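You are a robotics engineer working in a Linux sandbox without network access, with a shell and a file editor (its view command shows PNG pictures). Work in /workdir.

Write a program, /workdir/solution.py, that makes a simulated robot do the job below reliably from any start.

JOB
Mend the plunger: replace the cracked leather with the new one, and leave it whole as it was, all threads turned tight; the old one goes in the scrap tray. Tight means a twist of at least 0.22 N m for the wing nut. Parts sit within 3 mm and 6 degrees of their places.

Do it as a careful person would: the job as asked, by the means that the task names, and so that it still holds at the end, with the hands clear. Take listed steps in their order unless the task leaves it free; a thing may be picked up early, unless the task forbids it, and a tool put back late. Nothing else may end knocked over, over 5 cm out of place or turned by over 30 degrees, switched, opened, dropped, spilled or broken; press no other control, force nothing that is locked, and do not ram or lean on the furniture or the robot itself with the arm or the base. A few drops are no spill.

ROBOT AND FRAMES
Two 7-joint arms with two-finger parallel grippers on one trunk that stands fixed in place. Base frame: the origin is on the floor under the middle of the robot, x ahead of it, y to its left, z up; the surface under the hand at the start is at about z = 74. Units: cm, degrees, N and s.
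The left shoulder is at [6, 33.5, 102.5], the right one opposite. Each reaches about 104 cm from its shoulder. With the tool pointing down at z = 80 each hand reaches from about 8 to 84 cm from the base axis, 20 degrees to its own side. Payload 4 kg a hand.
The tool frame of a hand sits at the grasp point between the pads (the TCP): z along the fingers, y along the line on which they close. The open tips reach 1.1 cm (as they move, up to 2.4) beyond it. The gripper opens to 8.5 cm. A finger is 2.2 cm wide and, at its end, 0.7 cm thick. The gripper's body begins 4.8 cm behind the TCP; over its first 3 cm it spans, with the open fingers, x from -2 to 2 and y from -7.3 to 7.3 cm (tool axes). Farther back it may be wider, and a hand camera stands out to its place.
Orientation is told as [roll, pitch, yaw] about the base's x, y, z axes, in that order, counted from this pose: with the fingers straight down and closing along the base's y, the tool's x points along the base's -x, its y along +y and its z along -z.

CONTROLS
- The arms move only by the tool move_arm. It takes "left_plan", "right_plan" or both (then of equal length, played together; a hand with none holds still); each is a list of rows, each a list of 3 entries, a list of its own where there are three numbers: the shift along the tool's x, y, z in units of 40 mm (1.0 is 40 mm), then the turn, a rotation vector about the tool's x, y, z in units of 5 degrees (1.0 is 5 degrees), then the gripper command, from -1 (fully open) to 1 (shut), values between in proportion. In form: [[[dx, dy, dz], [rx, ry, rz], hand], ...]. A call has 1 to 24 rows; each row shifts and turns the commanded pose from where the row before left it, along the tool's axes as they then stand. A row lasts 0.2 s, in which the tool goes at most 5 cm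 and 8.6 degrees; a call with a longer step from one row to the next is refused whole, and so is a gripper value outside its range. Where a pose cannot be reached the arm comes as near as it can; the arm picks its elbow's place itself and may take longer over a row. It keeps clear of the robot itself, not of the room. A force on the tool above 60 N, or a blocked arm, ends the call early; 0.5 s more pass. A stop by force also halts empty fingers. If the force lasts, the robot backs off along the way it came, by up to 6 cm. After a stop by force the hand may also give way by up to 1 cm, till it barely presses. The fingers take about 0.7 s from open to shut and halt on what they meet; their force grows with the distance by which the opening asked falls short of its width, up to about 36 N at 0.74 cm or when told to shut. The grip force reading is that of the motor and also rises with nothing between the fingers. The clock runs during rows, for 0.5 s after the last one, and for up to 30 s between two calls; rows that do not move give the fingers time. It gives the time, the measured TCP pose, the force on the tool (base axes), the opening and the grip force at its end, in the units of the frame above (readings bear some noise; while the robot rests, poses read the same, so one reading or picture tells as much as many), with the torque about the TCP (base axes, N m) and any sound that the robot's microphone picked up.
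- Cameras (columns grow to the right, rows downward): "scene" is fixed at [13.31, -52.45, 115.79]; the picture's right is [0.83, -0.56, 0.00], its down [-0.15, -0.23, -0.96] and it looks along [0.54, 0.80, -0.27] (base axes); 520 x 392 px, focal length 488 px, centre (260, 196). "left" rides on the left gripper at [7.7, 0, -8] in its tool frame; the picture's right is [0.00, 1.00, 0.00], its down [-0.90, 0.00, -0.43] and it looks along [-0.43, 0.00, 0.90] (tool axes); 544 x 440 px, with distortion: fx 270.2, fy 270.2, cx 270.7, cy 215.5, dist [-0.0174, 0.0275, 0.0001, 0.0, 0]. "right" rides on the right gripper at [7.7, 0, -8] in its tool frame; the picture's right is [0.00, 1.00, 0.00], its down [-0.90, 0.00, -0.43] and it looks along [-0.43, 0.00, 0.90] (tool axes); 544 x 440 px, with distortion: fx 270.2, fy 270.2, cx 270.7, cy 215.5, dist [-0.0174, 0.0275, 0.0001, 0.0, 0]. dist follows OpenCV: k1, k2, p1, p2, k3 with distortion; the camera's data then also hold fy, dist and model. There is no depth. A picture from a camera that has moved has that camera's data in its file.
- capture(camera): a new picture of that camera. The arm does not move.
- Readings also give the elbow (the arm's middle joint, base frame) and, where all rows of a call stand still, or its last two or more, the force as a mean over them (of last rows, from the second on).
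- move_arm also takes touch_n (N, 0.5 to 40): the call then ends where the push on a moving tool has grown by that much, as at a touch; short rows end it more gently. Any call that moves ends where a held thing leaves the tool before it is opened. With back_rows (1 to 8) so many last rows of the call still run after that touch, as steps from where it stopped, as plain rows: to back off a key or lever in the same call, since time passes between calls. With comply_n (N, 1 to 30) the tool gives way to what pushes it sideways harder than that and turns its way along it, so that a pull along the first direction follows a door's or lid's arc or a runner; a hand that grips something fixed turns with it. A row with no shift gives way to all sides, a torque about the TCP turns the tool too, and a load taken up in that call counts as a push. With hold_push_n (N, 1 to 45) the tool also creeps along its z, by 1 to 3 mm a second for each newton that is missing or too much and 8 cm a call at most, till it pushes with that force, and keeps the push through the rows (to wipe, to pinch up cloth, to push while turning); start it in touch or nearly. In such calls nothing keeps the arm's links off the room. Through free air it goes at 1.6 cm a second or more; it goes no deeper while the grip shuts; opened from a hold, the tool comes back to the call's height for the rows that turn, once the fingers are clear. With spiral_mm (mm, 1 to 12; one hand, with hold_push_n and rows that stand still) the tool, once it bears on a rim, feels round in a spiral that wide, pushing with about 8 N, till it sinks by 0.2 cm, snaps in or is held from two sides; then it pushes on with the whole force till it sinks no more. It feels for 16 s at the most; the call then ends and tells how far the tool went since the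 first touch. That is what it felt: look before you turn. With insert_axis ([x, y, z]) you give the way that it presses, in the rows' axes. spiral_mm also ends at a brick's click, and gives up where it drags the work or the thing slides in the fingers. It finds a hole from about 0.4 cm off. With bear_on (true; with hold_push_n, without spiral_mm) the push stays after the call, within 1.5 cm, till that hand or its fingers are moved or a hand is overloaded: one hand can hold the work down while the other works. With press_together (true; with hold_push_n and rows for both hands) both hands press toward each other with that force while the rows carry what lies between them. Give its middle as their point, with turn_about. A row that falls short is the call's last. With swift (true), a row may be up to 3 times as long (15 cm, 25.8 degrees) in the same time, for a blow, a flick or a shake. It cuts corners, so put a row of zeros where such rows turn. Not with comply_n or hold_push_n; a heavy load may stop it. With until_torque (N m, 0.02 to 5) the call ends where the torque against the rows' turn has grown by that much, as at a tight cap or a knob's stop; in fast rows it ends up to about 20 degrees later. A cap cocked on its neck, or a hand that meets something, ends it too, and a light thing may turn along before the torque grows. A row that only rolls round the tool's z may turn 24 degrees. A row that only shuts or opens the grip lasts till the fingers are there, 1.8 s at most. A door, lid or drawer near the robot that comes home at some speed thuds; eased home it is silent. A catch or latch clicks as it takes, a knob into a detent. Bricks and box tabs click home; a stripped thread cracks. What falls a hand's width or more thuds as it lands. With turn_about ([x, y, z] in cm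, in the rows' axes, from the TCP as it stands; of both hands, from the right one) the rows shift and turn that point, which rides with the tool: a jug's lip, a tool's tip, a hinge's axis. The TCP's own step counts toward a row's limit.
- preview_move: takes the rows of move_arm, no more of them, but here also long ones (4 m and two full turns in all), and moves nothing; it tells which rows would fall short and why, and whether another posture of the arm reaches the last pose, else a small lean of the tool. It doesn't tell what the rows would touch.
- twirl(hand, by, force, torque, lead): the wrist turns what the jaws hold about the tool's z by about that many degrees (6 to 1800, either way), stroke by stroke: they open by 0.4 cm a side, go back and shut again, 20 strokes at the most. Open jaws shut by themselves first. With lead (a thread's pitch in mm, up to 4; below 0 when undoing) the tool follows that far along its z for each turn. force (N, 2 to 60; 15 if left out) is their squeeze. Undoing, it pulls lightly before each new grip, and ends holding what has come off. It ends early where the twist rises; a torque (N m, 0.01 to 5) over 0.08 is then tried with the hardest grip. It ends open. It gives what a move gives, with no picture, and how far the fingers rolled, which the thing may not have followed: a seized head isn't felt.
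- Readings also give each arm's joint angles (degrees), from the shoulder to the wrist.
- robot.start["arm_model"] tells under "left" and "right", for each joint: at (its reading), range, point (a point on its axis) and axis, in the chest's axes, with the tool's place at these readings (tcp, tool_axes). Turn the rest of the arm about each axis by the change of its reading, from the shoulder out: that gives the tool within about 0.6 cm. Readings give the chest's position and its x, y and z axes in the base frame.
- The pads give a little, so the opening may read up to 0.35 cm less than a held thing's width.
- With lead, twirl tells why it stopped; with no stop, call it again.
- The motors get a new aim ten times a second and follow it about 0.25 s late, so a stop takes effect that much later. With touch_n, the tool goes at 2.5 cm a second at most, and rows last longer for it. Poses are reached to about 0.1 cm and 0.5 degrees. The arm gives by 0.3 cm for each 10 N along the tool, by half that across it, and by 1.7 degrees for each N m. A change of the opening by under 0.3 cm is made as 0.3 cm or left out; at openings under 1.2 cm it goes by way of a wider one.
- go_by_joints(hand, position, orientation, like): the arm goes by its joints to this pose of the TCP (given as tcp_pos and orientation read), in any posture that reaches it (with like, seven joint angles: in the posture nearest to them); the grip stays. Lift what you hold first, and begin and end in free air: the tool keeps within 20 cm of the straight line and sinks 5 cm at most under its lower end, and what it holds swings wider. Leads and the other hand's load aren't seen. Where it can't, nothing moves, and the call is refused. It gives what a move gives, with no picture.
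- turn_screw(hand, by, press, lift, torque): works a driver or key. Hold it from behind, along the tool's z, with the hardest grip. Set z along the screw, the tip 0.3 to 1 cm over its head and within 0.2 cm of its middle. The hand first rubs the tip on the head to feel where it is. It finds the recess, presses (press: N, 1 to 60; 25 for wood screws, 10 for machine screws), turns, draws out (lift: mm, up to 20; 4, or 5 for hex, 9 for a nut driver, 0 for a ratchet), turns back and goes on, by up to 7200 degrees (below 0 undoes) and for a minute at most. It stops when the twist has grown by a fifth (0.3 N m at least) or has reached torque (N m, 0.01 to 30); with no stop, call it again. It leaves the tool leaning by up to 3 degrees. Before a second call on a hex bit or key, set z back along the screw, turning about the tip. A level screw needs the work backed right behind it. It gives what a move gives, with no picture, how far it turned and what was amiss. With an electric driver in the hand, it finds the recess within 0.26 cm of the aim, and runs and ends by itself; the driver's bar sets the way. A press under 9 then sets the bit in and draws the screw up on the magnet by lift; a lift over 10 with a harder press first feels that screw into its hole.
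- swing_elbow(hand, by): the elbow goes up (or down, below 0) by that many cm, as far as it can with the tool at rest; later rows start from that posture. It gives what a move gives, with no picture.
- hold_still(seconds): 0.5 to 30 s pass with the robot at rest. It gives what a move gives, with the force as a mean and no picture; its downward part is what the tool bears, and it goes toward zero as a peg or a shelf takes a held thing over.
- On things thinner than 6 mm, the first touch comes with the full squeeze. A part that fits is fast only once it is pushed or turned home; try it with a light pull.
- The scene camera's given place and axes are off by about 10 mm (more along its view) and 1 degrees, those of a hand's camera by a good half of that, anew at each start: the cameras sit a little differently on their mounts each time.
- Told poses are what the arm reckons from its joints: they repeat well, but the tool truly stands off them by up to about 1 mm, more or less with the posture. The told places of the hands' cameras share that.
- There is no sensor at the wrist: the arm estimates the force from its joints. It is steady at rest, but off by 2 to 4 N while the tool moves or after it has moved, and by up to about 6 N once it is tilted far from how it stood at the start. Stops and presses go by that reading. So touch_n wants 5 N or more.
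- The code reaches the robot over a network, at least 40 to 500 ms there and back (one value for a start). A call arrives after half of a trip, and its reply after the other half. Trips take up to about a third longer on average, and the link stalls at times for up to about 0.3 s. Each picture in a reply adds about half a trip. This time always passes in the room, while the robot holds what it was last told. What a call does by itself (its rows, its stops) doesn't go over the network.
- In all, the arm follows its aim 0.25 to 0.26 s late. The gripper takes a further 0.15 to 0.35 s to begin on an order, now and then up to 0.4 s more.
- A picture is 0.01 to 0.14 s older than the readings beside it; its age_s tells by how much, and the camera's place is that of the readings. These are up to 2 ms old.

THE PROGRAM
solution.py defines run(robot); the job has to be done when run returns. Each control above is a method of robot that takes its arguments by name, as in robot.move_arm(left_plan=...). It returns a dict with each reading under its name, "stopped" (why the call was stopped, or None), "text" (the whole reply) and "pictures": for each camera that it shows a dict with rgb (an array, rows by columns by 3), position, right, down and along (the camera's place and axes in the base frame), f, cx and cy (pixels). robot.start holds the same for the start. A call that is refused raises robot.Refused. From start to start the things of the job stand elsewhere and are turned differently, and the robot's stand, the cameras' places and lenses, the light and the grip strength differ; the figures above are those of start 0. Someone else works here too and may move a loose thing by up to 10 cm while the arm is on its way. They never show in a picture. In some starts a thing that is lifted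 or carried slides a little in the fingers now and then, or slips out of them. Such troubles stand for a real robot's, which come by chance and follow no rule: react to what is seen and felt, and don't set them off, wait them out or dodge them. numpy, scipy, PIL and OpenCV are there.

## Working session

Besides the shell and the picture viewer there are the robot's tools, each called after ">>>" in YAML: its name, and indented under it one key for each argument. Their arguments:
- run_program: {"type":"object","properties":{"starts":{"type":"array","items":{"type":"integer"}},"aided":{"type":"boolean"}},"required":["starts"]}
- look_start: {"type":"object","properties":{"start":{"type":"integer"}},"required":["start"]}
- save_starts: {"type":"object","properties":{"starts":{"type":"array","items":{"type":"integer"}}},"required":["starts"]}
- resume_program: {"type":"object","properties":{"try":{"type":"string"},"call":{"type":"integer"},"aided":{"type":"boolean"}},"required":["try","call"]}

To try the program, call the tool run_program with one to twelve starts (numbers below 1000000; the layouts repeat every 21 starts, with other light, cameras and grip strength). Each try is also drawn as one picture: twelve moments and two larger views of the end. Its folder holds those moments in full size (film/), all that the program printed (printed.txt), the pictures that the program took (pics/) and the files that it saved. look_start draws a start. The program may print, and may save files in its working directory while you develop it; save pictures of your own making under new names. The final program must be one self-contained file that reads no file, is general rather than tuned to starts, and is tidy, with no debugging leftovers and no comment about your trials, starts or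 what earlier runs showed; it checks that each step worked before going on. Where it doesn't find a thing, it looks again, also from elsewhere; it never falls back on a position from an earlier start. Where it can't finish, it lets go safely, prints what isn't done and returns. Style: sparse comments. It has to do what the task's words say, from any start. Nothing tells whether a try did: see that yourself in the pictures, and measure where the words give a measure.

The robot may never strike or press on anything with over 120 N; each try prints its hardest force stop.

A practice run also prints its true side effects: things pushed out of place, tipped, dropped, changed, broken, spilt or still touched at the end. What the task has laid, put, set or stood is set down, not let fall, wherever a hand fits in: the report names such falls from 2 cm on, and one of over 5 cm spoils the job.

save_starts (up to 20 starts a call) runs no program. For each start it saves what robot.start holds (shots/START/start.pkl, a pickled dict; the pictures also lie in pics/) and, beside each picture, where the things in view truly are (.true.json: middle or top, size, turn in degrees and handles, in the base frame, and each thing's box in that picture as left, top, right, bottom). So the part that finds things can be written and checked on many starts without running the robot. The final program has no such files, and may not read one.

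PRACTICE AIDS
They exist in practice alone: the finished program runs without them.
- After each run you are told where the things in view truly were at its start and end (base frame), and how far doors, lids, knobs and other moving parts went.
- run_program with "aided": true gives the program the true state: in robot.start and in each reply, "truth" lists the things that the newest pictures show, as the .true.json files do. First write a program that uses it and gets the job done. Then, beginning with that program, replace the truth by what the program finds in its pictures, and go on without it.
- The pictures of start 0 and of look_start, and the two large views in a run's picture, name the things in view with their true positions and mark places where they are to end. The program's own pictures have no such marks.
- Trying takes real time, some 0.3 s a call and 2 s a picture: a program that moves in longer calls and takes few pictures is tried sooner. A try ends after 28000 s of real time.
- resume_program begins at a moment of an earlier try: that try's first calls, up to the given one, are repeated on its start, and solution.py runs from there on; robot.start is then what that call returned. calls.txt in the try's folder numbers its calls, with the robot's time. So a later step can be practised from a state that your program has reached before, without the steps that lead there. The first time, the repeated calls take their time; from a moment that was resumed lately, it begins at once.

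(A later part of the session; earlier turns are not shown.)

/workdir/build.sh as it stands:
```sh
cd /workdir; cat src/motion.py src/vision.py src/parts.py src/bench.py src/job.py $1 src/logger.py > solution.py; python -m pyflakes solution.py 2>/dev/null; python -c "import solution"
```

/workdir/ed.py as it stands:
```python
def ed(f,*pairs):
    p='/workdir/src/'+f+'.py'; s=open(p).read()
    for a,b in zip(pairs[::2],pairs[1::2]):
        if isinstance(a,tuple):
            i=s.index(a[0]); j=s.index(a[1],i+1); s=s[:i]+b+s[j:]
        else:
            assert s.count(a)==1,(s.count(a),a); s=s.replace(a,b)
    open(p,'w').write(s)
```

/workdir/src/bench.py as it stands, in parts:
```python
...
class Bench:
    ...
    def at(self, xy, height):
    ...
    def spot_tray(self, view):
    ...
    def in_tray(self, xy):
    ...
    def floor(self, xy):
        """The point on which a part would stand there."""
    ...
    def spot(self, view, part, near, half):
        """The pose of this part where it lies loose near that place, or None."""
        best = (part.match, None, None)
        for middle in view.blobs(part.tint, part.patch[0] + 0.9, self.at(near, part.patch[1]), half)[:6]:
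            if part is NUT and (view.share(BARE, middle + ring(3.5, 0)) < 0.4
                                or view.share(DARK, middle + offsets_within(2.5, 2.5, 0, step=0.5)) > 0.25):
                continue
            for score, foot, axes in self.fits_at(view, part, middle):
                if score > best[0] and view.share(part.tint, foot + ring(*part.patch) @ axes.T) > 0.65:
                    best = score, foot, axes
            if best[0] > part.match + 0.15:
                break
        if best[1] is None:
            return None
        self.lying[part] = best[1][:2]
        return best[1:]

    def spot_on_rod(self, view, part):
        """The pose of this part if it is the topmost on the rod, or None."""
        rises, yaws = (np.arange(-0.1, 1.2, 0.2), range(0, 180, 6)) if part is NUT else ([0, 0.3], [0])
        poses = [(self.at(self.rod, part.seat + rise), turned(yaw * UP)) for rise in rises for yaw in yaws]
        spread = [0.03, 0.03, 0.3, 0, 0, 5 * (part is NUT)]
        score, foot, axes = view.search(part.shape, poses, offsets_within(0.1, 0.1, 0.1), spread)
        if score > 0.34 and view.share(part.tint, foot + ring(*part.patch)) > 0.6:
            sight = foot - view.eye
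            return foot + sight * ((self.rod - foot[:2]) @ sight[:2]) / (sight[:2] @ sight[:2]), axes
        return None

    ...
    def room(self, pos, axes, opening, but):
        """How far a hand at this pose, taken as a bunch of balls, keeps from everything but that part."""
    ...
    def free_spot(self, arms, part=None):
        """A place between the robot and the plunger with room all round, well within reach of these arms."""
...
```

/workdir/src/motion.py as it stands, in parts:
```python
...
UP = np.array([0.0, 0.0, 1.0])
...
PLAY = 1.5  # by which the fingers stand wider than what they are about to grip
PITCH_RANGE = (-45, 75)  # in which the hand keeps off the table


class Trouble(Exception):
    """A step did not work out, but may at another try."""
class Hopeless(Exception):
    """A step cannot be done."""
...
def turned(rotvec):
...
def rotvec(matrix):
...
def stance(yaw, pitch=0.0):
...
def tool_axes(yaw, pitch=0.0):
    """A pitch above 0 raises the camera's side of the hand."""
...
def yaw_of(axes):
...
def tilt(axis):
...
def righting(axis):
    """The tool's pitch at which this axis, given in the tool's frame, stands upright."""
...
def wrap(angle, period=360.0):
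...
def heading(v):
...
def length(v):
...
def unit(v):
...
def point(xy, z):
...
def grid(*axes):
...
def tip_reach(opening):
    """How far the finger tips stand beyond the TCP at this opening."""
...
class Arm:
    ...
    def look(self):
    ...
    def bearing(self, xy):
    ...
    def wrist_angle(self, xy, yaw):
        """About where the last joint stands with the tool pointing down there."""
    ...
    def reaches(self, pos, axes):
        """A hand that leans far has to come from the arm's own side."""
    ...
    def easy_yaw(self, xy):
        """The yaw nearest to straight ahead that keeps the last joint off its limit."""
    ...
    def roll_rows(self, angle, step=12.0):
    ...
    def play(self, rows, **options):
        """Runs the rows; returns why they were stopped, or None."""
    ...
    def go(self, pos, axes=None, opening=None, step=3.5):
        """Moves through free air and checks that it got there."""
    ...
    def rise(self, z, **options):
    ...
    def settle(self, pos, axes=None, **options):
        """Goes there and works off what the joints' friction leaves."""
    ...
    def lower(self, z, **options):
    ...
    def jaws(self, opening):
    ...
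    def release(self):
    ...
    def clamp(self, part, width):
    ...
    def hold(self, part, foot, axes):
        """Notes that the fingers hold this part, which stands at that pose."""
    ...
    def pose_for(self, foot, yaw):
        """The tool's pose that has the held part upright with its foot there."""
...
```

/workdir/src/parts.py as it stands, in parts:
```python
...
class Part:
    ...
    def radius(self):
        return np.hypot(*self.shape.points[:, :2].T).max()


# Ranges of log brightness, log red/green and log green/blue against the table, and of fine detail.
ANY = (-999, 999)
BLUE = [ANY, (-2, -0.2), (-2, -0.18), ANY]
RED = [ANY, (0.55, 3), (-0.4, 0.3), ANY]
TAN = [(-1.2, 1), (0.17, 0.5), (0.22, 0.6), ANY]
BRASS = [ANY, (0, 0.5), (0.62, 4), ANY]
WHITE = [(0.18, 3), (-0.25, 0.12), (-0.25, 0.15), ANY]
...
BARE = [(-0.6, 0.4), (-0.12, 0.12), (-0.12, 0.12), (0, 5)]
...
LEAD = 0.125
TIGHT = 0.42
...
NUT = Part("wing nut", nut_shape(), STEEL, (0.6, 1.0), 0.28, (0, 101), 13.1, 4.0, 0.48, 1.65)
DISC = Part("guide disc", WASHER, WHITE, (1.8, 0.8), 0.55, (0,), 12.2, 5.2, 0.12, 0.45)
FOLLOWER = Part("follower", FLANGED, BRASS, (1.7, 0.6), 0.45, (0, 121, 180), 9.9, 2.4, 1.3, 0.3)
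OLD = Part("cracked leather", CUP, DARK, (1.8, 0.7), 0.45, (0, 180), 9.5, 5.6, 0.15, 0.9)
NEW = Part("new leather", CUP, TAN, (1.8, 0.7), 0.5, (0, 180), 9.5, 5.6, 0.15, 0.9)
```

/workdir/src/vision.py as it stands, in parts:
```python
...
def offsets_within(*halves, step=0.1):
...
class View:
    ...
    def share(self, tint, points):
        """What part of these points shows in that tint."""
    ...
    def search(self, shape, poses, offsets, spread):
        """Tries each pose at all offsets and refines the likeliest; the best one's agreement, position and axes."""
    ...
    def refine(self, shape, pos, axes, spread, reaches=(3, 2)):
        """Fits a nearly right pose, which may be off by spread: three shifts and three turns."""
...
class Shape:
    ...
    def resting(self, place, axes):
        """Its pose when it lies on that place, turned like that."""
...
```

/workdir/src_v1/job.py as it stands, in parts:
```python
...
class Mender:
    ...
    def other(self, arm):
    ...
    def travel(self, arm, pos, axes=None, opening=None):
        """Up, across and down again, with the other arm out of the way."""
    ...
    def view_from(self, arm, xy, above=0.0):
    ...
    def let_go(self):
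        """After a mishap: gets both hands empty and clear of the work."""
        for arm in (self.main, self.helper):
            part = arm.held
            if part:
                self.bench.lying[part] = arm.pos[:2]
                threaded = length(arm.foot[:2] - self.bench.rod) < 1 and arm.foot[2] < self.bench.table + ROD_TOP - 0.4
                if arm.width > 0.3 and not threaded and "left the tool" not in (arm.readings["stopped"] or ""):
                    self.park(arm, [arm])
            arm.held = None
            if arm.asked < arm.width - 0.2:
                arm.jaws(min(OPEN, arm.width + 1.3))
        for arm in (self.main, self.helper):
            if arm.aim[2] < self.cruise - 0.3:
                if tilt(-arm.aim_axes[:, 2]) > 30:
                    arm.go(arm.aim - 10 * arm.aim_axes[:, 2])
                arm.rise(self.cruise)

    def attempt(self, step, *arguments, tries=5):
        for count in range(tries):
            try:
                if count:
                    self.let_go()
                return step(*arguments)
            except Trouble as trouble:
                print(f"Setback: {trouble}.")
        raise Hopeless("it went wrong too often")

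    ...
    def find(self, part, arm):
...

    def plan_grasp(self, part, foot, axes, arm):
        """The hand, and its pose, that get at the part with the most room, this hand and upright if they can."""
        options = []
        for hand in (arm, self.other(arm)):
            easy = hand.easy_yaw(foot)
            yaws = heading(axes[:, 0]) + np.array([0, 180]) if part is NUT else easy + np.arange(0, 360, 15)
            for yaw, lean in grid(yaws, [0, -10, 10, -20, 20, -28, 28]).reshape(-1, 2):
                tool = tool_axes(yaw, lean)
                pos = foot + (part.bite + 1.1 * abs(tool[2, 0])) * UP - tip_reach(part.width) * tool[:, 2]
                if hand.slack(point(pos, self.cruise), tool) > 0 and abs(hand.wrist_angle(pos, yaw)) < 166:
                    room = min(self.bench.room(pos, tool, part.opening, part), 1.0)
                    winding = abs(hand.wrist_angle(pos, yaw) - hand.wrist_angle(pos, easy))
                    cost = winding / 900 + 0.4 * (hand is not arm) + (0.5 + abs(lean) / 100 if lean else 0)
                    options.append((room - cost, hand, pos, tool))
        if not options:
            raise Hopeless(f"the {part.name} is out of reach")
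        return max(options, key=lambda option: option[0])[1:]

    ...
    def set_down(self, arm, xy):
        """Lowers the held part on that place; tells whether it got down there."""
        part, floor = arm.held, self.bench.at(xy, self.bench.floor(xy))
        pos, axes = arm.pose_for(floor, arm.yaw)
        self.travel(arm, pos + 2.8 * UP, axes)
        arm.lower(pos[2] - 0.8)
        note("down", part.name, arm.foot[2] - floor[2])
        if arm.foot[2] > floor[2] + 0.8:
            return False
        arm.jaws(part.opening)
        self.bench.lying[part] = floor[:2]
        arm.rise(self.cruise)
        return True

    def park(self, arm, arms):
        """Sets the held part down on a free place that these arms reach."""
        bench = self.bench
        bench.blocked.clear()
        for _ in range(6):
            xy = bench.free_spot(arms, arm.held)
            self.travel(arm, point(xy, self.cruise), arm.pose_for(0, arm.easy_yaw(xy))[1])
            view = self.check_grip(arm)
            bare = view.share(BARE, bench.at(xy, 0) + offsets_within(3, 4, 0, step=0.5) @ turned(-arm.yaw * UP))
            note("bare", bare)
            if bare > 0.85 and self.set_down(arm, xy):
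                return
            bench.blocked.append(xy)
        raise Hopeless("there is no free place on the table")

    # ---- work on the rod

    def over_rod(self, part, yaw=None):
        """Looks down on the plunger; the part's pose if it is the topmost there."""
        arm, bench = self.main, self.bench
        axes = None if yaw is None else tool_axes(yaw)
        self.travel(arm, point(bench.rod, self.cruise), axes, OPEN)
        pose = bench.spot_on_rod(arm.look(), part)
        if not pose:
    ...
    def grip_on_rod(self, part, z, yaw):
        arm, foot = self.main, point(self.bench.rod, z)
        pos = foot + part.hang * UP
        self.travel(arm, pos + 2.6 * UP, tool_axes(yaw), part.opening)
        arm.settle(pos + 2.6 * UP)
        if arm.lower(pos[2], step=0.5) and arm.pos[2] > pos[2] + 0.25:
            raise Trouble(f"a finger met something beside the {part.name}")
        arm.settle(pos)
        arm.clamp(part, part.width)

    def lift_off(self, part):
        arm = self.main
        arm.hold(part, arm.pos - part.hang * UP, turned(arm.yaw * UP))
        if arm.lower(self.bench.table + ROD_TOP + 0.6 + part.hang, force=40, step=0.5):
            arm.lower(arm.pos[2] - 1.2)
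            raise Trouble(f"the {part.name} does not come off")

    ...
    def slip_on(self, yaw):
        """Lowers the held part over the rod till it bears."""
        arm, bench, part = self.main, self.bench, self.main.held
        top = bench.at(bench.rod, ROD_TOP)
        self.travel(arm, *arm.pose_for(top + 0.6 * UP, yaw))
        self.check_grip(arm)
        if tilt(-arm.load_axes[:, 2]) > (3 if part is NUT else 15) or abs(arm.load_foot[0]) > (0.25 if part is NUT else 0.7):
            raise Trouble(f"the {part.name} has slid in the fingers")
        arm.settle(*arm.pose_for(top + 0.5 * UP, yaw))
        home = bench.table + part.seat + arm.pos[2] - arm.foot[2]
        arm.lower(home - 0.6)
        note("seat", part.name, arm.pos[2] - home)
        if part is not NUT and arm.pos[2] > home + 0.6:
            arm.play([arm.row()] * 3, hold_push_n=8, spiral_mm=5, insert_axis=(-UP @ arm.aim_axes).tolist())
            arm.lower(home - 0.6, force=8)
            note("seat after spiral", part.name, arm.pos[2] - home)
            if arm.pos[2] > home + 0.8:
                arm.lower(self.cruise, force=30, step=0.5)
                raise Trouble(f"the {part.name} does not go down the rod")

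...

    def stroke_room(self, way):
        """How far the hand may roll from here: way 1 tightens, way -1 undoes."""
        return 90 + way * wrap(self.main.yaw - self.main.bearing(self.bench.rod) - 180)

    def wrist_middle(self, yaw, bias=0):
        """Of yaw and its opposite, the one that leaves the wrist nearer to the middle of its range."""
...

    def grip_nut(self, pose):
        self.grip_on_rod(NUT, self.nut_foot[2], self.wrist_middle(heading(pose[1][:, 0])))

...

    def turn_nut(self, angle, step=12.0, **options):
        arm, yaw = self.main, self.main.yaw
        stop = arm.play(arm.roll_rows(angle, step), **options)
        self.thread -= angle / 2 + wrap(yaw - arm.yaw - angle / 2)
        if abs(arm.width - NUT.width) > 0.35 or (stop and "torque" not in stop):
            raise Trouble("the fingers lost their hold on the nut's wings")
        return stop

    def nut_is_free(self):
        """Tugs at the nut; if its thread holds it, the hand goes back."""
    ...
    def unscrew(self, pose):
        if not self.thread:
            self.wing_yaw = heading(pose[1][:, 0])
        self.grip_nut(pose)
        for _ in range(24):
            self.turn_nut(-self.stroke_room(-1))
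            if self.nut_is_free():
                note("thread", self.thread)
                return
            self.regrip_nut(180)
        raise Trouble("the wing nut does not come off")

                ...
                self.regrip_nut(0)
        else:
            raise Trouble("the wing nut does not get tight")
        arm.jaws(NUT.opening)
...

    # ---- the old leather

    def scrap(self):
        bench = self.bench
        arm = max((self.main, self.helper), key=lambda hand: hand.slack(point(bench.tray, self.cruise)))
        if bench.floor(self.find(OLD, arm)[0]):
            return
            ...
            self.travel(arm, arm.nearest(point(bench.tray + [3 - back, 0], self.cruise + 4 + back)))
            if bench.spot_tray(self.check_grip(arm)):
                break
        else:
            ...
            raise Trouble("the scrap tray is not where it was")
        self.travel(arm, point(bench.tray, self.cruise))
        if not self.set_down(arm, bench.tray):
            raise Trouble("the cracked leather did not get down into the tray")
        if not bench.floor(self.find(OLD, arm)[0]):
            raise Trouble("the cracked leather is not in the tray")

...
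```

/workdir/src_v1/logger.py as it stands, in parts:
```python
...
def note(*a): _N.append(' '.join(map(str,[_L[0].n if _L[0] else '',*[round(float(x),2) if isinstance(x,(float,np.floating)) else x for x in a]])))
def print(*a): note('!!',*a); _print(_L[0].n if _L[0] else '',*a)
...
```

```bash
cd /workdir && python - <<'E'
from ed import ed
ed('bench','if score > 0.34 and','if score > max(part.match, 0.38) and',
('        if best[1] is None:','    def spot_on_rod'),'''        _, foot, axes = best
        if foot is None:
            return None
        self.lying[part] = (foot + axes[:, 2])[:2]
        if part is NUT:
            return foot, axes
        angle = tilt(axes[:, 2])
        return foot, stance(heading(-axes[:, 2]), -angle) if 6 < angle < 174 else stance(0, 180 * (angle > 90))

''')
ed('parts','''        return np.hypot(*self.shape.points[:, :2].T).max()
''','''        return np.hypot(*self.shape.points[:, :2].T).max()

    def grasp(self, foot, axes, tool):
        """For it at this pose and a hand turned like that: where the TCP goes, and the width between the pads."""
        height, width = (self.bite + 0.8, self.width) if tilt(axes[:, 2]) < 3 else (self.waist, 2 * self.radius)
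        tips = foot + height * axes[:, 2] + 0.8 * tool[:, 2]
        tips[2] = max(tips[2], foot[2] + np.min(self.shape.points @ axes[2]) + 0.12 + 1.1 * abs(tool[2, 0]))
        return tips - tip_reach(width) * tool[:, 2], width
''')
ed('job',
('''            arm.held = None
            if arm.asked''','    def attempt('),'''            arm.held = None
            if arm.asked < arm.width - 0.2:
                arm.release()
        for arm in (self.main, self.helper):
            if arm.aim[2] < self.cruise - 0.3:
                if tilt(-arm.aim_axes[:, 2]) > 60 and length(arm.aim[:2] - self.bench.rod) < 8:
                    arm.go(arm.aim - 10 * arm.aim_axes[:, 2])
                arm.rise(self.cruise)

''','tries=5','tries=7',
('    def plan_grasp(','    # ---- work on the rod'),'''    def merit(self, arm, pos, tool, width, part):
        """How well the hand gets at the part like that: its room, less a little for winding the wrist."""
        if not (arm.reaches(pos, tool) and arm.reaches(point(pos, self.cruise), tool)):
            return -np.inf
        winding = abs(arm.wrist_angle(pos, yaw_of(tool)) - arm.wrist_angle(pos, arm.easy_yaw(pos)))
        return min(self.bench.room(pos, tool, width + PLAY, part), 1.0) - winding / 900

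    def plan_grasp(self, part, foot, axes, arm):
        """The hand and its axes: this hand and upright if it can be, but leaning where the part is to be turned over."""
        angle = tilt(axes[:, 2])
        turns = [0] if 60 < angle < 150 else [0, 180] if part is NUT or 3 < angle < 177 else range(0, 360, 10)
        options = []
        for hand in (arm, self.other(arm)):
            for turn, pitch in grid(turns, [0, -10, 10, -20, 20, -28, 28, PITCH_RANGE[0]]).reshape(-1, 2):
                tool = tool_axes(yaw_of(axes) + turn, pitch)
                pos, width = part.grasp(foot, axes, tool)
                cost = 0.4 * (hand is not arm) + (0.5 + abs(pitch) / 100 if pitch else 0)
                cost += 1.5 * (righting(axes[:, 2] @ tool) > RIGHTABLE)
                options.append((self.merit(hand, pos, tool, width, part) - cost, hand, tool))
        merit, hand, tool = max(options, key=lambda option: option[0])
        if merit == -np.inf:
            raise Hopeless(f"the {part.name} is out of reach")
        return hand, tool

    def pick(self, part, arm):
        """Grips the part where it lies; returns the hand that has it."""
        foot, axes = self.find(part, arm)
        for _ in range(5):
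            hand, tool = self.plan_grasp(part, foot, axes, arm)
            pos, width = part.grasp(foot, axes, tool)
            self.travel(hand, pos + 4 * UP, tool, max(width + PLAY, 6.0))
            seen = self.bench.spot(hand.look(), part, foot, 12) or self.find(part, hand)
            spin = wrap(yaw_of(seen[1]) - yaw_of(axes), 180)
            same = length(seen[0] - foot) < 0.9 and length(seen[1][:, 2] - axes[:, 2]) < 0.25 and abs(spin) < 14
            note("pick", part.name, hand.side, seen[0], tilt(seen[1][:, 2]), yaw_of(seen[1]), same, yaw_of(tool), tilt(-tool[:, 2]))
            foot, axes = seen
            if same and length(hand.aim - pos) < 5:
                break
        else:
            raise Trouble(f"the {part.name} does not stay put")
        tool = stance(spin) @ tool
        pos, width = part.grasp(foot, axes, tool)
        hand.settle(pos + 2.6 * UP, tool, opening=width + PLAY)
        if hand.lower(pos[2], step=0.5) and hand.pos[2] > pos[2] + 0.1:
            if hand.pos[2] > pos[2] + 0.55:
                raise Trouble(f"a finger met something beside the {part.name}")
            pos[2] = hand.pos[2] + 0.2
        hand.settle(pos)
        hand.clamp(part, width)
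        between = foot + tool[:, 1] * (tool[:, 1] @ (hand.pos - foot))
        hand.hold(part, between, stance(wrap(hand.yaw - yaw_of(axes), 180)) @ axes)
        del self.bench.lying[part]
        return hand

    def take(self, part, arm):
        """Gets the part squarely into that hand, by way of a better place on the table if need be."""
        for _ in range(5):
            hand = self.pick(part, arm)
            if hand is arm and abs(hand.level_pitch) < 3 and hand.width < part.width + 0.35:
                return
            self.park(hand, [hand, arm])
        raise Trouble(f"the {part.name} cannot be gripped squarely")

    def check_grip(self, view):
        """Notes by how much the held part has slid in the fingers; tells whether it is seen about where it was."""
        arm, part = view.arm, view.arm.held
        foot, axes = arm.foot, arm.axes @ arm.load_axes
        oval = np.diag([1, min(1.0, arm.width / part.width), 1])
        pivot = arm.pos + arm.axes[:, 2] * (tip_reach(arm.width) - 0.6)
        swings = [turned(angle * arm.axes[:, 1]) for angle in range(-30, 31, 6)]
        poses = [(pivot + swing @ (foot - pivot), swing @ axes @ oval) for swing in swings]
        spread = [0.2, 0.2, 0.2, 3, 3, 4 * (part is NUT)]
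        stayed = view.refine(part.shape, foot, axes @ oval, spread)
        slid = view.search(part.shape, poses, offsets_within(0.9, 0, 0.9) @ arm.axes.T, spread)
        score, seen_foot, seen_axes = slid if slid[0] > stayed[0] + 0.08 else stayed
        # Small changes along the line of sight, across the pads or in tilt are below what one view can tell.
        shift, sight = seen_foot - foot, unit(foot - view.eye)
        shift -= sight * np.clip(shift @ sight, -0.4, 0.4) + arm.axes[:, 1] * (shift @ arm.axes[:, 1])
        swing = rotvec(axes.T @ seen_axes @ np.linalg.inv(oval))[1]
        note("grip", part.name, stayed[0], slid[0], (seen_foot - foot) @ arm.axes, shift @ arm.axes, swing)
        if score > part.match:
            arm.hold(part, foot + shift, axes @ turned([0, swing * (abs(swing) > 3.5), 0]))
        return score > part.match

    def plan_set_down(self, arm, xy):
        """Merit and pose for standing the held part there, or tipping it so far that it settles upright."""
        part, pitch = arm.held, arm.level_pitch
        pitch = np.clip(pitch if pitch < RIGHTABLE + 5 else pitch - 180, *PITCH_RANGE)
        options = []
        for turn in range(0, 360, 10):
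            tool = tool_axes(arm.easy_yaw(xy) + turn, pitch)
            pos = part.shape.resting(self.bench.floor(xy), tool @ arm.load_axes)[0] - tool @ arm.load_foot
            options.append((self.merit(arm, pos, tool, arm.width, part), pos, tool))
        return options[0] if self.bench.in_tray(xy) else max(options, key=lambda option: option[0])

    def set_down(self, arm, xy):
        _, pos, tool = self.plan_set_down(arm, xy)
        self.travel(arm, pos + 3 * UP, tool)
        arm.lower(pos[2] - 0.8)
        note("down", arm.held.name, xy, arm.pos[2] - pos[2], arm.yaw, tilt(-tool[:, 2]), arm.level_pitch)
        self.bench.lying[arm.held] = xy
        arm.release()
        arm.rise(self.cruise)

    def park(self, arm, arms):
        """Sets the held part down on a free place that these arms reach."""
        bench = self.bench
        bench.blocked.clear()
        for _ in range(6):
            xy = bench.free_spot(arms, arm.held)
            if self.plan_set_down(arm, xy)[0] > 0.3:
                self.travel(arm, point(xy, self.cruise))
                view = arm.look()
                self.check_grip(view)
                bare = view.share(BARE, bench.at(xy, 0) + offsets_within(3, 4, 0, step=0.5) @ stance(-arm.yaw))
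                note("bare", bare)
                if bare > 0.85:
                    break
            bench.blocked.append(xy)
        else:
            xy = bench.blocked[0]
        self.set_down(arm, xy)

''',
'''        self.travel(arm, pos + 2.6 * UP, tool_axes(yaw), part.opening)''','''        self.travel(arm, pos + 2.6 * UP, tool_axes(yaw), part.width + PLAY)''',
'turned(arm.yaw * UP))\n        if arm.lower','stance(arm.yaw))\n        if arm.lower',
('        self.check_grip(arm)\n        if tilt','        arm.settle(*arm.pose_for(top'),'''        swing, shift = (3, 0.25) if part is NUT else (15, 0.7)
        if not self.check_grip(arm.look()) or abs(arm.level_pitch) > swing or abs(arm.load_foot[0]) > shift:
            raise Trouble(f"the {part.name} has slid in the fingers")
''',
'part is not NUT and arm.pos[2] > home + 0.6','part is not NUT and arm.pos[2] > home + 0.5','if arm.pos[2] > home + 0.8:','if arm.pos[2] > home + 0.5:',
'''        arm.jaws(part.opening)
        bench.lying[part] = bench.rod''','''        arm.release()
        bench.lying[part] = bench.rod''',
('    def grip_nut(','    def turn_nut('),'''    def grip_nut(self, pose, way):
        """Grips the wing tips squarely, with the wrist wound back for a stroke that way."""
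        arm, yaw = self.main, self.wrist_middle(yaw_of(pose[1]), 20 * way)
        foot = self.bench.at(self.bench.rod, NUT.seat + np.clip(LEAD * self.thread / 360, 0, 0.85))
        pos = foot + NUT.hang * UP
        if length(arm.pos - pos) > 1:
            self.grip_on_rod(NUT, foot[2], yaw)
            return
        roll = self.stroke_room(1) - self.stroke_room(1, yaw)
        if abs(roll) > 1.5:
            arm.play(arm.roll_rows(roll))
        if length(arm.pos - pos) > 0.15:
            arm.aim[2] = arm.pos[2]
            arm.settle(pos)
        arm.clamp(NUT, NUT.width)

    def see_nut(self):
        pose = self.bench.spot_on_rod(self.main.look(), NUT) or self.over_rod(NUT, self.main.yaw)
        if not pose:
            raise Trouble("the wing nut is not seen on the rod")
        return pose

    def release_nut(self):
        """Lets go and looks how far the nut has truly followed the fingers."""
        yaw = self.main.yaw
        self.main.release()
        pose = self.see_nut()
        self.thread += wrap(yaw_of(pose[1]) - yaw, 180)
        return pose

''',
'''    def stroke_room(self, way):
        """How far the hand may roll from here: way 1 tightens, way -1 undoes."""
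        return 90 + way * wrap(self.main.yaw - self.main.bearing(self.bench.rod) - 180)''',
'''    def stroke_room(self, way, yaw=None):
        """How far the hand may roll from that yaw, or from where it is: way 1 tightens, way -1 undoes."""
        yaw = self.main.yaw if yaw is None else yaw
        return 90 + way * wrap(yaw - self.main.bearing(self.bench.rod) - 180)''',
('            self.wing_yaw = heading(pose','    # ---- the old leather'),'''            self.wing_yaw = yaw_of(pose[1])
        for _ in range(24):
            self.grip_nut(pose, -1)
            self.turn_nut(-self.stroke_room(-1))
            if self.nut_is_free():
                note("thread", self.thread)
                return
            pose = self.release_nut()
        raise Trouble("the wing nut does not come off")

    def start_nut(self):
        arm, bench = self.main, self.bench
        pose = length(bench.lying.get(NUT, bench.rod) - bench.rod) < 4 and self.over_rod(NUT)
        if pose:
            self.grip_nut(pose, 1)
        else:
            self.take(NUT, arm)
            self.slip_on(self.wrist_middle(self.wing_yaw + 28, 60))
        arm.held = None
        bench.lying[NUT] = bench.rod
        thread = self.thread
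        self.turn_nut(max(120, self.stroke_room(1)), hold_push_n=5)
        if self.nut_is_free():
            self.thread = thread
            self.lift_off(NUT)
            raise Trouble("the wing nut did not catch the thread")
        del bench.lying[NUT]
        arm.release()

    def tighten_nut(self):
        """Spins the nut down, then goes on in short strokes till it has twice withstood the full twist."""
        pose, stiff, balks = self.see_nut(), False, 0
        for _ in range(70):
            self.grip_nut(pose, 1)
            thread = self.thread
            angle, step = (18, 1.5) if stiff or thread < 210 else (min(self.stroke_room(1), thread - 180), 12)
            stop = self.turn_nut(angle, step, until_torque=TIGHT)
            pose = self.release_nut()
            stiff = stop or thread - self.thread < angle - 6
            balks = balks + 1 if thread - self.thread < 5 else 0
            note("turn", angle, thread - self.thread, self.thread, bool(stop), yaw_of(pose[1]), pose[0][2])
            if balks == 2:
                if pose[0][2] > self.bench.table + NUT.seat + 0.3:
                    raise Trouble("the wing nut is not down on the disc")
                return
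        raise Trouble("the wing nut does not get tight")

''',
'if bench.floor(self.find(OLD, arm)[0]):','if bench.in_tray(self.find(OLD, arm)[0]):',
'''            if bench.spot_tray(self.check_grip(arm)):
''','''            view = arm.look()
            if not self.check_grip(view) or abs(arm.level_pitch) > 15:
                raise Trouble("the cracked leather has slid in the fingers")
            if bench.spot_tray(view):
''',
('        self.travel(arm, point(bench.tray, self.cruise))\n        if not self.set','            raise Trouble("the cracked leather is not in'),'''        self.set_down(arm, bench.tray)
        if not bench.in_tray(self.find(OLD, arm)[0]):
''')
ed('motion','PITCH_RANGE = (-45, 75)  # in which the hand keeps off the table\n','PITCH_RANGE = (-45, 75)  # in which the hand keeps off the table\nRIGHTABLE = PITCH_RANGE[1] + 62  # a part set down with up to 62 degrees of tilt settles upright\n')
E
sh build.sh; grep -n "opening\b" src/job.py | grep "part\.\|NUT\."
```

```text
(no output)
```

>>> run_program:
  starts: [7,12]
  aided: true

```text
start 7: the program ran to its end; ended at 780 s after 446 calls; force stops 0; side effects: none; picture: runs/024_start7/film.png
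truly, at the start (base frame, cm): new leather middle [58.0, -10.0, 81.3], turned -90.0 degrees; plunger spacer middle [58.0, -10.0, 82.8], turned -90.0 degrees; new leather middle [71.5, -9.9, 74.8], turned -33.0 degrees; plunger follower middle [58.0, -10.0, 85.0], turned -90.0 degrees; nylon guide disc middle [58.0, -10.0, 86.6], turned -90.0 degrees; wing nut middle [58.0, -10.0, 88.2], turned -90.0 degrees; cracked leather middle [58.0, -10.0, 84.3], turned -90.0 degrees; scrap top [59.0, 17.0, 74.4], turned -90.0 degrees; scrap tray middle [59.0, 17.0, 75.2], turned -90.0 degrees
truly, at the end (base frame, cm): new leather middle [58.0, -10.0, 81.3], turned -90.0 degrees; plunger spacer middle [58.0, -10.0, 82.8], turned -90.0 degrees; new leather middle [58.1, -10.0, 84.3], turned 24.0 degrees; plunger follower middle [58.0, -10.0, 85.0], turned -101.0 degrees; nylon guide disc middle [57.9, -10.0, 86.6], turned -95.0 degrees; wing nut middle [58.0, -10.0, 88.2], turned -80.0 degrees; cracked leather middle [59.0, 17.0, 75.2], turned -85.0 degrees; scrap top [59.0, 17.0, 74.4], turned -90.0 degrees; scrap tray middle [59.0, 17.0, 75.2], turned -90.0 degrees
256 Setback: the follower slipped out of the fingers.
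445 The plunger is mended and the cracked leather is in the scrap tray.

start 12: the program ran to its end; ended at 691 s after 415 calls; force stops 0; side effects: none; picture: runs/024_start12/film.png
truly, at the start (base frame, cm): new leather middle [58.0, -5.0, 81.3], turned -90.0 degrees; plunger spacer middle [58.0, -5.0, 82.8], turned -90.0 degrees; new leather middle [62.5, -15.2, 74.8], turned 151.0 degrees; plunger follower middle [58.0, -5.0, 85.0], turned -90.0 degrees; nylon guide disc middle [58.0, -5.0, 86.6], turned -90.0 degrees; wing nut middle [58.0, -5.0, 88.2], turned -90.0 degrees; cracked leather middle [58.0, -5.0, 84.3], turned -90.0 degrees; scrap top [59.0, 22.0, 74.4], turned -90.0 degrees; scrap tray middle [59.0, 22.0, 75.2], turned -90.0 degrees
truly, at the end (base frame, cm): new leather middle [58.0, -5.0, 81.3], turned -90.0 degrees; plunger spacer middle [58.1, -5.0, 82.8], turned -90.0 degrees; new leather middle [58.0, -5.0, 84.3], turned 0.0 degrees; plunger follower middle [58.0, -5.0, 85.0], turned -91.0 degrees; nylon guide disc middle [57.9, -5.0, 86.6], turned -90.0 degrees; wing nut middle [58.0, -5.0, 88.2], turned -82.0 degrees; cracked leather middle [58.9, 22.0, 75.2], turned -76.0 degrees; scrap top [59.0, 22.0, 74.4], turned -90.0 degrees; scrap tray middle [59.0, 22.0, 75.2], turned -90.0 degrees
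414 The plunger is mended and the cracked leather is in the scrap tray.
```

```bash
cd /workdir && cat runs/024_start7/notes.txt | cut -c1-150; grep "turn\|thread" runs/024_start12/notes.txt | tail -12; python tq.py 024_start7 | tail -12
```

```text
0 STEP find the plunger 0.0
8 STEP feel the table 11.1
12 table 73.97
13 STEP measure the plunger 21.0
23 rod [58.01 -9.99] [ 0.04  0.49 -0.36  0.12 -0.53  0.36]
23 STEP find the scrap tray 34.1
30 mount [ 0.38  0.58 -1.28 -0.43 -0.5  -0.21]
30 tray [58.79 16.91] 0.0
30 STEP take off the wing nut 51.0
33 on rod wing nut (array([-0.  , -0.03, -0.05]), 0)
131 thread 2273.92
135 grip wing nut 0.52 0.56 [ 0.03 -0.01 -0.07] [-0.01 -0.   -0.01] -0.3
135 bare 1.0
137 down wing nut [46.01 -9.99] -0.3 -0.04 0.1 -0.1
139 STEP take off the guide disc 249.5
141 on rod guide disc (array([-0.  , -0.01, -0.11]), 0)
150 grip guide disc 0.88 0.88 [-0.03  0.    0.11] [0.03 0.   0.02] -0.17
150 bare 1.0
152 down guide disc [ 47.01 -19.99] 0.09 -3.83 0.0 0.0
154 STEP take off the follower 270.6
156 on rod follower (array([0.  , 0.  , 0.08]), 0)
182 grip follower 0.82 0.83 [-0.07 -0.01 -0.03] [-0.06  0.   -0.04] -1.18
182 bare 1.0
184 down follower [47.01  0.01] 0.01 0.0 0.0 0.0
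186 STEP take off the cracked leather 335.3
188 on rod cracked leather (array([-0.  , -0.01,  0.02]), 0)
200 grip cracked leather 0.7 0.7 [-0.01 -0.03  0.11] [0.04 0.   0.03] 0.04
200 bare 1.0
202 down cracked leather [ 38.01 -14.99] 0.04 0.04 0.0 0.0
204 STEP fit the new leather 361.3
209 pick new leather right [71.46 -9.86 74.  ] 0.0 0.0 True -50.0 10.0
218 grip new leather 0.67 0.67 [-0.11 -0.01  0.08] [-0.04  0.   -0.03] 0.07
218 bare 1.0
220 down new leather [ 52.01 -28.99] 0.02 -16.36 9.9 -9.9
226 pick new leather right [ 51.93 -28.94  74.  ] 0.0 0.0 True -20.0 0.0
237 grip new leather 0.76 0.76 [-0.03 -0.02  0.  ] [-0.02  0.   -0.01] -0.09
239 seat new leather 0.05
242 on rod new leather (array([0. , 0. , 0.1]), 0)
242 STEP fit the follower 419.0
246 pick follower right [54.28  0.56 74.  ] 0.0 0.0 False 0.0 0.0
250 pick follower right [54.28  0.55 74.  ] 0.0 0.0 True 0.0 0.0
256 !! Setback: the follower slipped out of the fingers.
260 pick follower right [54.59 -0.18 74.  ] 0.0 0.0 True 0.0 0.0
268 grip follower 0.75 0.76 [0.01 0.01 0.02] [0.01 0.   0.01] -1.02
270 seat follower -0.02
275 on rod follower (array([-0.  , -0.09,  0.22]), 0)
275 STEP fit the guide disc 477.7
279 pick guide disc right [ 46.99 -19.99  73.94] 0.0 0.0 True 0.0 0.0
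288 grip guide disc 0.92 0.92 [-0.02 -0.03 -0.  ] [-0.02  0.   -0.01] 0.01
290 seat guide disc -0.05
293 on rod guide disc (array([-0.  , -0.07, -0.23]), 0)
293 STEP start the wing nut 500.6
297 pick wing nut right [45.95 -9.96 74.  ] 0.0 178.56 True 1.01 0.0
305 grip wing nut 0.82 0.82 [ 0.04 -0.02 -0.01] [ 0.03 -0.    0.02] 0.13
307 seat wing nut 0.76
311 STEP tighten the wing nut 529.3
318 turn 155.02 155.02 1998.91 False 114.32 87.7
323 turn 180.0 180.2 1818.71 False 114.12 87.64
328 turn 179.81 179.83 1638.87 False 114.29 87.58
333 turn 179.97 179.44 1459.43 False 114.85 87.51
342 turn 180.44 180.36 1279.08 False 114.4 87.48
347 turn 180.09 180.5 1098.58 False 113.9 87.38
352 turn 179.59 179.43 919.15 False 114.47 87.32
361 turn 180.06 179.57 739.58 False 114.8 87.26
366 turn 180.49 180.6 558.98 False 114.2 87.21
375 turn 180.0 180.57 378.4 False 113.75 87.14
380 turn 179.43 179.57 198.83 False 114.18 87.09
386 turn 18 17.8 181.03 False 96.36 87.1
390 turn 18 17.89 163.15 False 78.27 87.09
394 turn 18 17.7 145.45 False 60.46 87.08
398 turn 18 17.96 127.48 False 42.2 87.06
402 turn 18 16.28 111.2 False 25.88 87.07
407 turn 18 15.2 96.0 False 10.68 87.08
412 turn 18 0.33 95.67 True 10.34 87.07
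417 turn 18 0.46 95.21 False 9.88 87.06
417 STEP put the cracked leather in the scrap tray 730.9
425 pick cracked leather left [ 38.19 -15.11  74.  ] 0.0 0.0 True 0.0 0.0
438 grip cracked leather 0.62 0.61 [-0.08 -0.02  0.04] [-0.03  0.   -0.02] 0.21
441 down cracked leather [59.14 17.05] 0.04 4.81 0.2 -0.2
445 !! The plunger is mended and the cracked leather is in the scrap tray.
338 turn 181.58 183.78 929.81 False 116.63 87.4
343 turn 177.8 176.38 753.43 False 120.25 87.29
349 turn 181.45 181.54 571.89 False 118.74 87.24
354 turn 179.91 181.23 390.66 False 117.51 87.18
359 turn 178.68 177.88 212.78 False 119.63 87.11
364 turn 32.78 33.93 178.85 False 85.7 87.1
368 turn 18 18.62 160.23 False 68.23 87.15
373 turn 18 18.79 141.44 False 50.13 87.09
377 turn 18 18.47 122.97 False 32.45 87.08
381 turn 18 17.94 105.03 False 14.98 87.04
385 turn 18 3.07 101.96 True 11.86 87.07
389 turn 18 3.45 98.51 True 7.55 87.04
391 jaws 89.89 yaw -101.9 M -0.01 w 3.96 g 30.7 [-12.0]  rel 0
392 turn_nut 89.88 yaw -119.8 M 0.03 w 3.96 g 30.8 [-30.0]  rel 0
395 jaws 89.89 yaw -119.8 M -0.01 w 3.96 g 30.4 [-30.0]  rel 0
396 turn_nut 89.89 yaw -137.7 M 0.04 w 3.96 g 30.9 [-48.0]  rel 0
399 jaws 89.87 yaw -137.8 M -0.04 w 3.96 g 30.4 [-48.0]  rel 0
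400 turn_nut 89.86 yaw -155.5 M 0.21 w 4.0 g 30.4 [-65.0]  rel 0
404 jaws 89.89 yaw -154.1 M 0.07 w 4.0 g 30.8 [-65.0]  rel -1
405 turn_nut 89.89 yaw -171.5 M 0.39 w 4.0 g 30.7 [-80.0]  rel 2
409 jaws 89.89 yaw -169.3 M -0.1 w 4.0 g 30.8 [-80.0]  rel -1
410 turn_nut 89.89 yaw -172.8 M -0.15 w 4.0 g 30.6 [-80.0] stopped in row 4 (right hand): rel 3
414 jaws 89.89 yaw -169.7 M 0.03 w 3.96 g 30.7 [-80.0]  rel 0
415 turn_nut 89.89 yaw 172.7 M 0.01 w 3.92 g 28.2 [-80.0]  rel 17
```

```bash
cd /workdir && sed -i 's/self.wing_yaw + 28/self.wing_yaw + 21/' src/job.py && cat > src/exp.py <<'E'

def run(robot):
    M=Mender(robot); B=M.bench; a=M.main; R=a.readings
    B.rod=np.array([58.01,-9.99]); B.tray=np.array([58.8,16.9]); a.mount=np.array([0.04,0.49,-0.36,0.12,-0.53,0.36]); M.helper.mount=np.array([0.38,0.58,-1.28,-0.43,-0.5,-0.21])
    B.lying={NUT:np.array([46,-10.]),DISC:np.array([47,-20.]),FOLLOWER:np.array([47,0.]),OLD:np.array([38,-15.]),NEW:np.array([52,-29.])}
    NM={NUT:'wing nut',DISC:'nylon guide disc',FOLLOWER:'plunger follower',OLD:'cracked leather',NEW:'new leather'}
    def T(p): return [(t['centre'],t['yaw'],t['tilt']) for t in R['truth'] if t['name']==NM[p] and t['centre'][2]!=81.3]
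    for part,pitch,z in ((NUT,75,76.8),(FOLLOWER,95,80),(NEW,115,86),(FOLLOWER,118,87)):
        try:
            M.attempt(M.take,part,a)
            xy=np.array([44,-38.])
            M.travel(a,point(xy,z),tool_axes(a.bearing(xy)+180+70,pitch))
            a.release(); a.rise(M.cruise); B.lying[part]=xy
            M.view_from(a,xy); a.rise(M.cruise); print('toppled',part.name,T(part))
            M.attempt(M.take,part,a,tries=3); print('taken',T(part))
            M.park(a,[a])
        except (Trouble,Hopeless) as e: print('FAIL',e); M.let_go()
E
sh build.sh src/exp.py
```

```text
(no output)
```

>>> resume_program:
  try: "024_start7"
  call: 222
  aided: true

```text
start 7: the program ran to its end; ended at 546 s after 85 calls; force stops 0; side effects: none; picture: runs/025_start7/film.png
truly, at the start (base frame, cm): new leather middle [58.0, -10.0, 81.3], turned -90.0 degrees; plunger spacer middle [58.0, -10.0, 82.8], turned -90.0 degrees; new leather middle [71.5, -9.9, 74.8], turned -33.0 degrees; plunger follower middle [58.0, -10.0, 85.0], turned -90.0 degrees; nylon guide disc middle [58.0, -10.0, 86.6], turned -90.0 degrees; wing nut middle [58.0, -10.0, 88.2], turned -90.0 degrees; cracked leather middle [58.0, -10.0, 84.3], turned -90.0 degrees; scrap top [59.0, 17.0, 74.4], turned -90.0 degrees; scrap tray middle [59.0, 17.0, 75.2], turned -90.0 degrees
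truly, at the end (base frame, cm): new leather middle [58.0, -10.0, 81.3], turned -90.0 degrees; plunger spacer middle [58.0, -10.0, 82.8], turned -90.0 degrees; new leather middle [50.2, 3.0, 74.8], turned 22.0 degrees; plunger follower middle [46.0, -7.1, 75.1], turned 169.0 degrees; nylon guide disc middle [47.0, -20.0, 74.4], turned -94.0 degrees; wing nut middle [37.9, -48.7, 74.7], turned 166.0 degrees; cracked leather middle [38.1, -15.1, 74.8], turned -90.0 degrees; scrap top [59.0, 17.0, 74.4], turned -90.0 degrees; scrap tray middle [59.0, 17.0, 75.2], turned -90.0 degrees
10 FAIL the wing nut slipped out of the fingers
29 FAIL the right arm did not get to [ 44. -38.  80.]: out of reach
55 FAIL the right arm did not get to [ 44. -38.  86.]: stopped in row 2 (right hand): the arm was blocked (forearm on something outside); the commanded pose is now the measured one
78 FAIL the right arm did not get to [ 44. -38.  87.]: stopped in row 2 (right hand): the arm was blocked (forearm on something outside); the commanded pose is now the measured one
```

```bash
cd /workdir && python calls.py 025_start7 9 11 J | cut -c1-250; python calls.py 025_start7 25 30 J| cut -c1-250; python calls.py 025_start7 53 56 J| cut -c1-250;  python calls.py 024_start7 165 170 J| cut -c1-250
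```

```text
9 403.8 r travel/rise/go [45.97, -9.92, 92.57] [-0.3, -0.2, -1.2] F [0.3, 0.4, -0.4] w 4.0 [20.5, 28.3, -14.2, 93.6, 8.2, 59.1, 141.5]
10 409.3 r travel/go [43.96, -38.07, 92.52] [0.4, 75.1, -116.5] F [0.8, 0.3, -2.1] w 2.84 [-56.4, 48.2, -5.3, 115.8, -59.9, 79.2, 163.6] heard: thud stopped in row 24 (right hand): the held thing left the tool; the commanded pose is now th
11 410.7 r let_go/release/jaws [43.96, -38.06, 92.51] [0.3, 75.1, -116.6] F [0.8, 0.3, -2.1] w 4.57 [-56.3, 48.2, -5.3, 115.7, -59.9, 79.2, 163.6]
25 435.1 r travel/rise/go [54.31, 0.52, 92.55] [0.0, 0.0, 0.0] F [0.5, -0.5, -2.5] w 2.38 [28.4, 44.2, -13.2, 64.2, 9.6, 72.7, 139.2]
26 440.5 r travel/go [45.22, -33.71, 92.5] [-0.7, 84.5, -104.5] F [-0.8, -0.6, -4.1] w 2.38 [-53.6, 58.1, -14.2, 106.3, -54.0, 83.7, 159.6]
27 441.9 r travel/go [44.06, -38.03, 92.48] [-178.1, 85.0, 64.9] F [-1.9, -1.9, -2.2] w 2.38 [-64.0, 65.3, -14.5, 111.0, -58.7, 85.9, 169.3]
28 443.5 r travel/go [44.11, -37.7, 80.52] [179.1, 86.9, 62.4] F [0.7, 2.1, 13.7] w 2.38 [-72.2, 84.4, -25.3, 101.8, -46.6, 70.9, 166.8] the right forearm leant on something, up to 33 N
29 444.5 r travel/go [44.08, -37.69, 80.52] [177.7, 86.9, 61.1] F [0.9, 6.1, 23.4] w 2.38 [-73.4, 85.1, -27.1, 101.6, -44.9, 69.7, 165.4]
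30 446.1 r travel/rise/go [43.62, -39.06, 91.45] [-177.6, 83.1, 65.7] F [-0.8, 0.5, -2.6] w 2.38 [-79.0, 75.3, -35.0, 107.9, -45.4, 72.1, 156.7] the right forearm leant on something, up to 13 N
53 486.4 r travel/go [44.96, -36.97, 92.59] [-178.8, 78.0, 75.0] F [-0.7, 0.1, -2.4] w 5.08 [-70.9, 78.2, -35.8, 99.3, -42.9, 81.2, 151.1]
54 487.8 r travel/go [44.1, -37.95, 92.54] [-180.0, 65.0, 63.3] F [-1.4, -2.0, -0.5] w 5.08 [-76.9, 88.8, -36.6, 104.0, -47.4, 80.8, 162.3]
55 488.7 r travel/go [44.13, -37.92, 91.02] [179.8, 65.5, 63.1] F [-1.3, -1.0, -0.6] w 5.08 [-76.6, 90.3, -35.8, 102.5, -46.5, 80.8, 162.6] the right forearm leant on something, up to 44 N stopped in row 2 (right hand): the arm was blocked (forearm o
56 489.7 r travel/rise/go [44.15, -37.94, 92.57] [179.8, 65.4, 63.0] F [-2.3, -2.3, -2.8] w 5.08 [-77.0, 88.5, -36.7, 104.1, -47.3, 80.4, 162.2] the right forearm leant on something, up to 7 N
165 288.1 r grip_on_rod/settle/go [57.97, -9.92, 87.68] [0.0, 0.0, 109.8] F [0.5, -0.4, 0.1] w 3.92 [49.2, 51.0, 51.8, 75.2, -39.9, 72.3, -66.5]
166 289.1 r grip_on_rod/settle/go [58.07, -9.97, 87.55] [0.0, 0.0, 109.8] F [0.0, 0.1, 0.8] w 3.92 [49.0, 51.1, 51.7, 75.1, -39.9, 72.2, -66.4]
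167 290.1 r grip_on_rod/settle/go [58.02, -10.08, 87.68] [0.0, 0.0, 109.8] F [0.5, 0.0, 0.6] w 3.92 [49.0, 50.9, 51.8, 75.3, -39.9, 72.2, -66.3]
168 291.1 r grip_on_rod/settle/go [57.92, -10.0, 87.57] [0.0, 0.0, 109.8] F [0.3, -1.0, 1.4] w 3.92 [49.2, 51.0, 51.7, 75.5, -39.9, 72.0, -66.3]
169 292.5 r grip_on_rod/clamp/jaws [57.95, -9.97, 87.56] [0.0, 0.0, 109.8] F [0.0, -1.2, 1.6] w 2.41 [49.1, 51.0, 51.7, 75.4, -39.9, 72.1, -66.4]
170 297.3 l remove/steady_leather/go [52.33, 5.8, 95.22] [1.6, 80.2, 111.7] F [-2.9, 0.6, 0.4] w 8.53 [-19.0, 49.7, -23.1, 123.2, -103.4, 61.0, 174.9]
```

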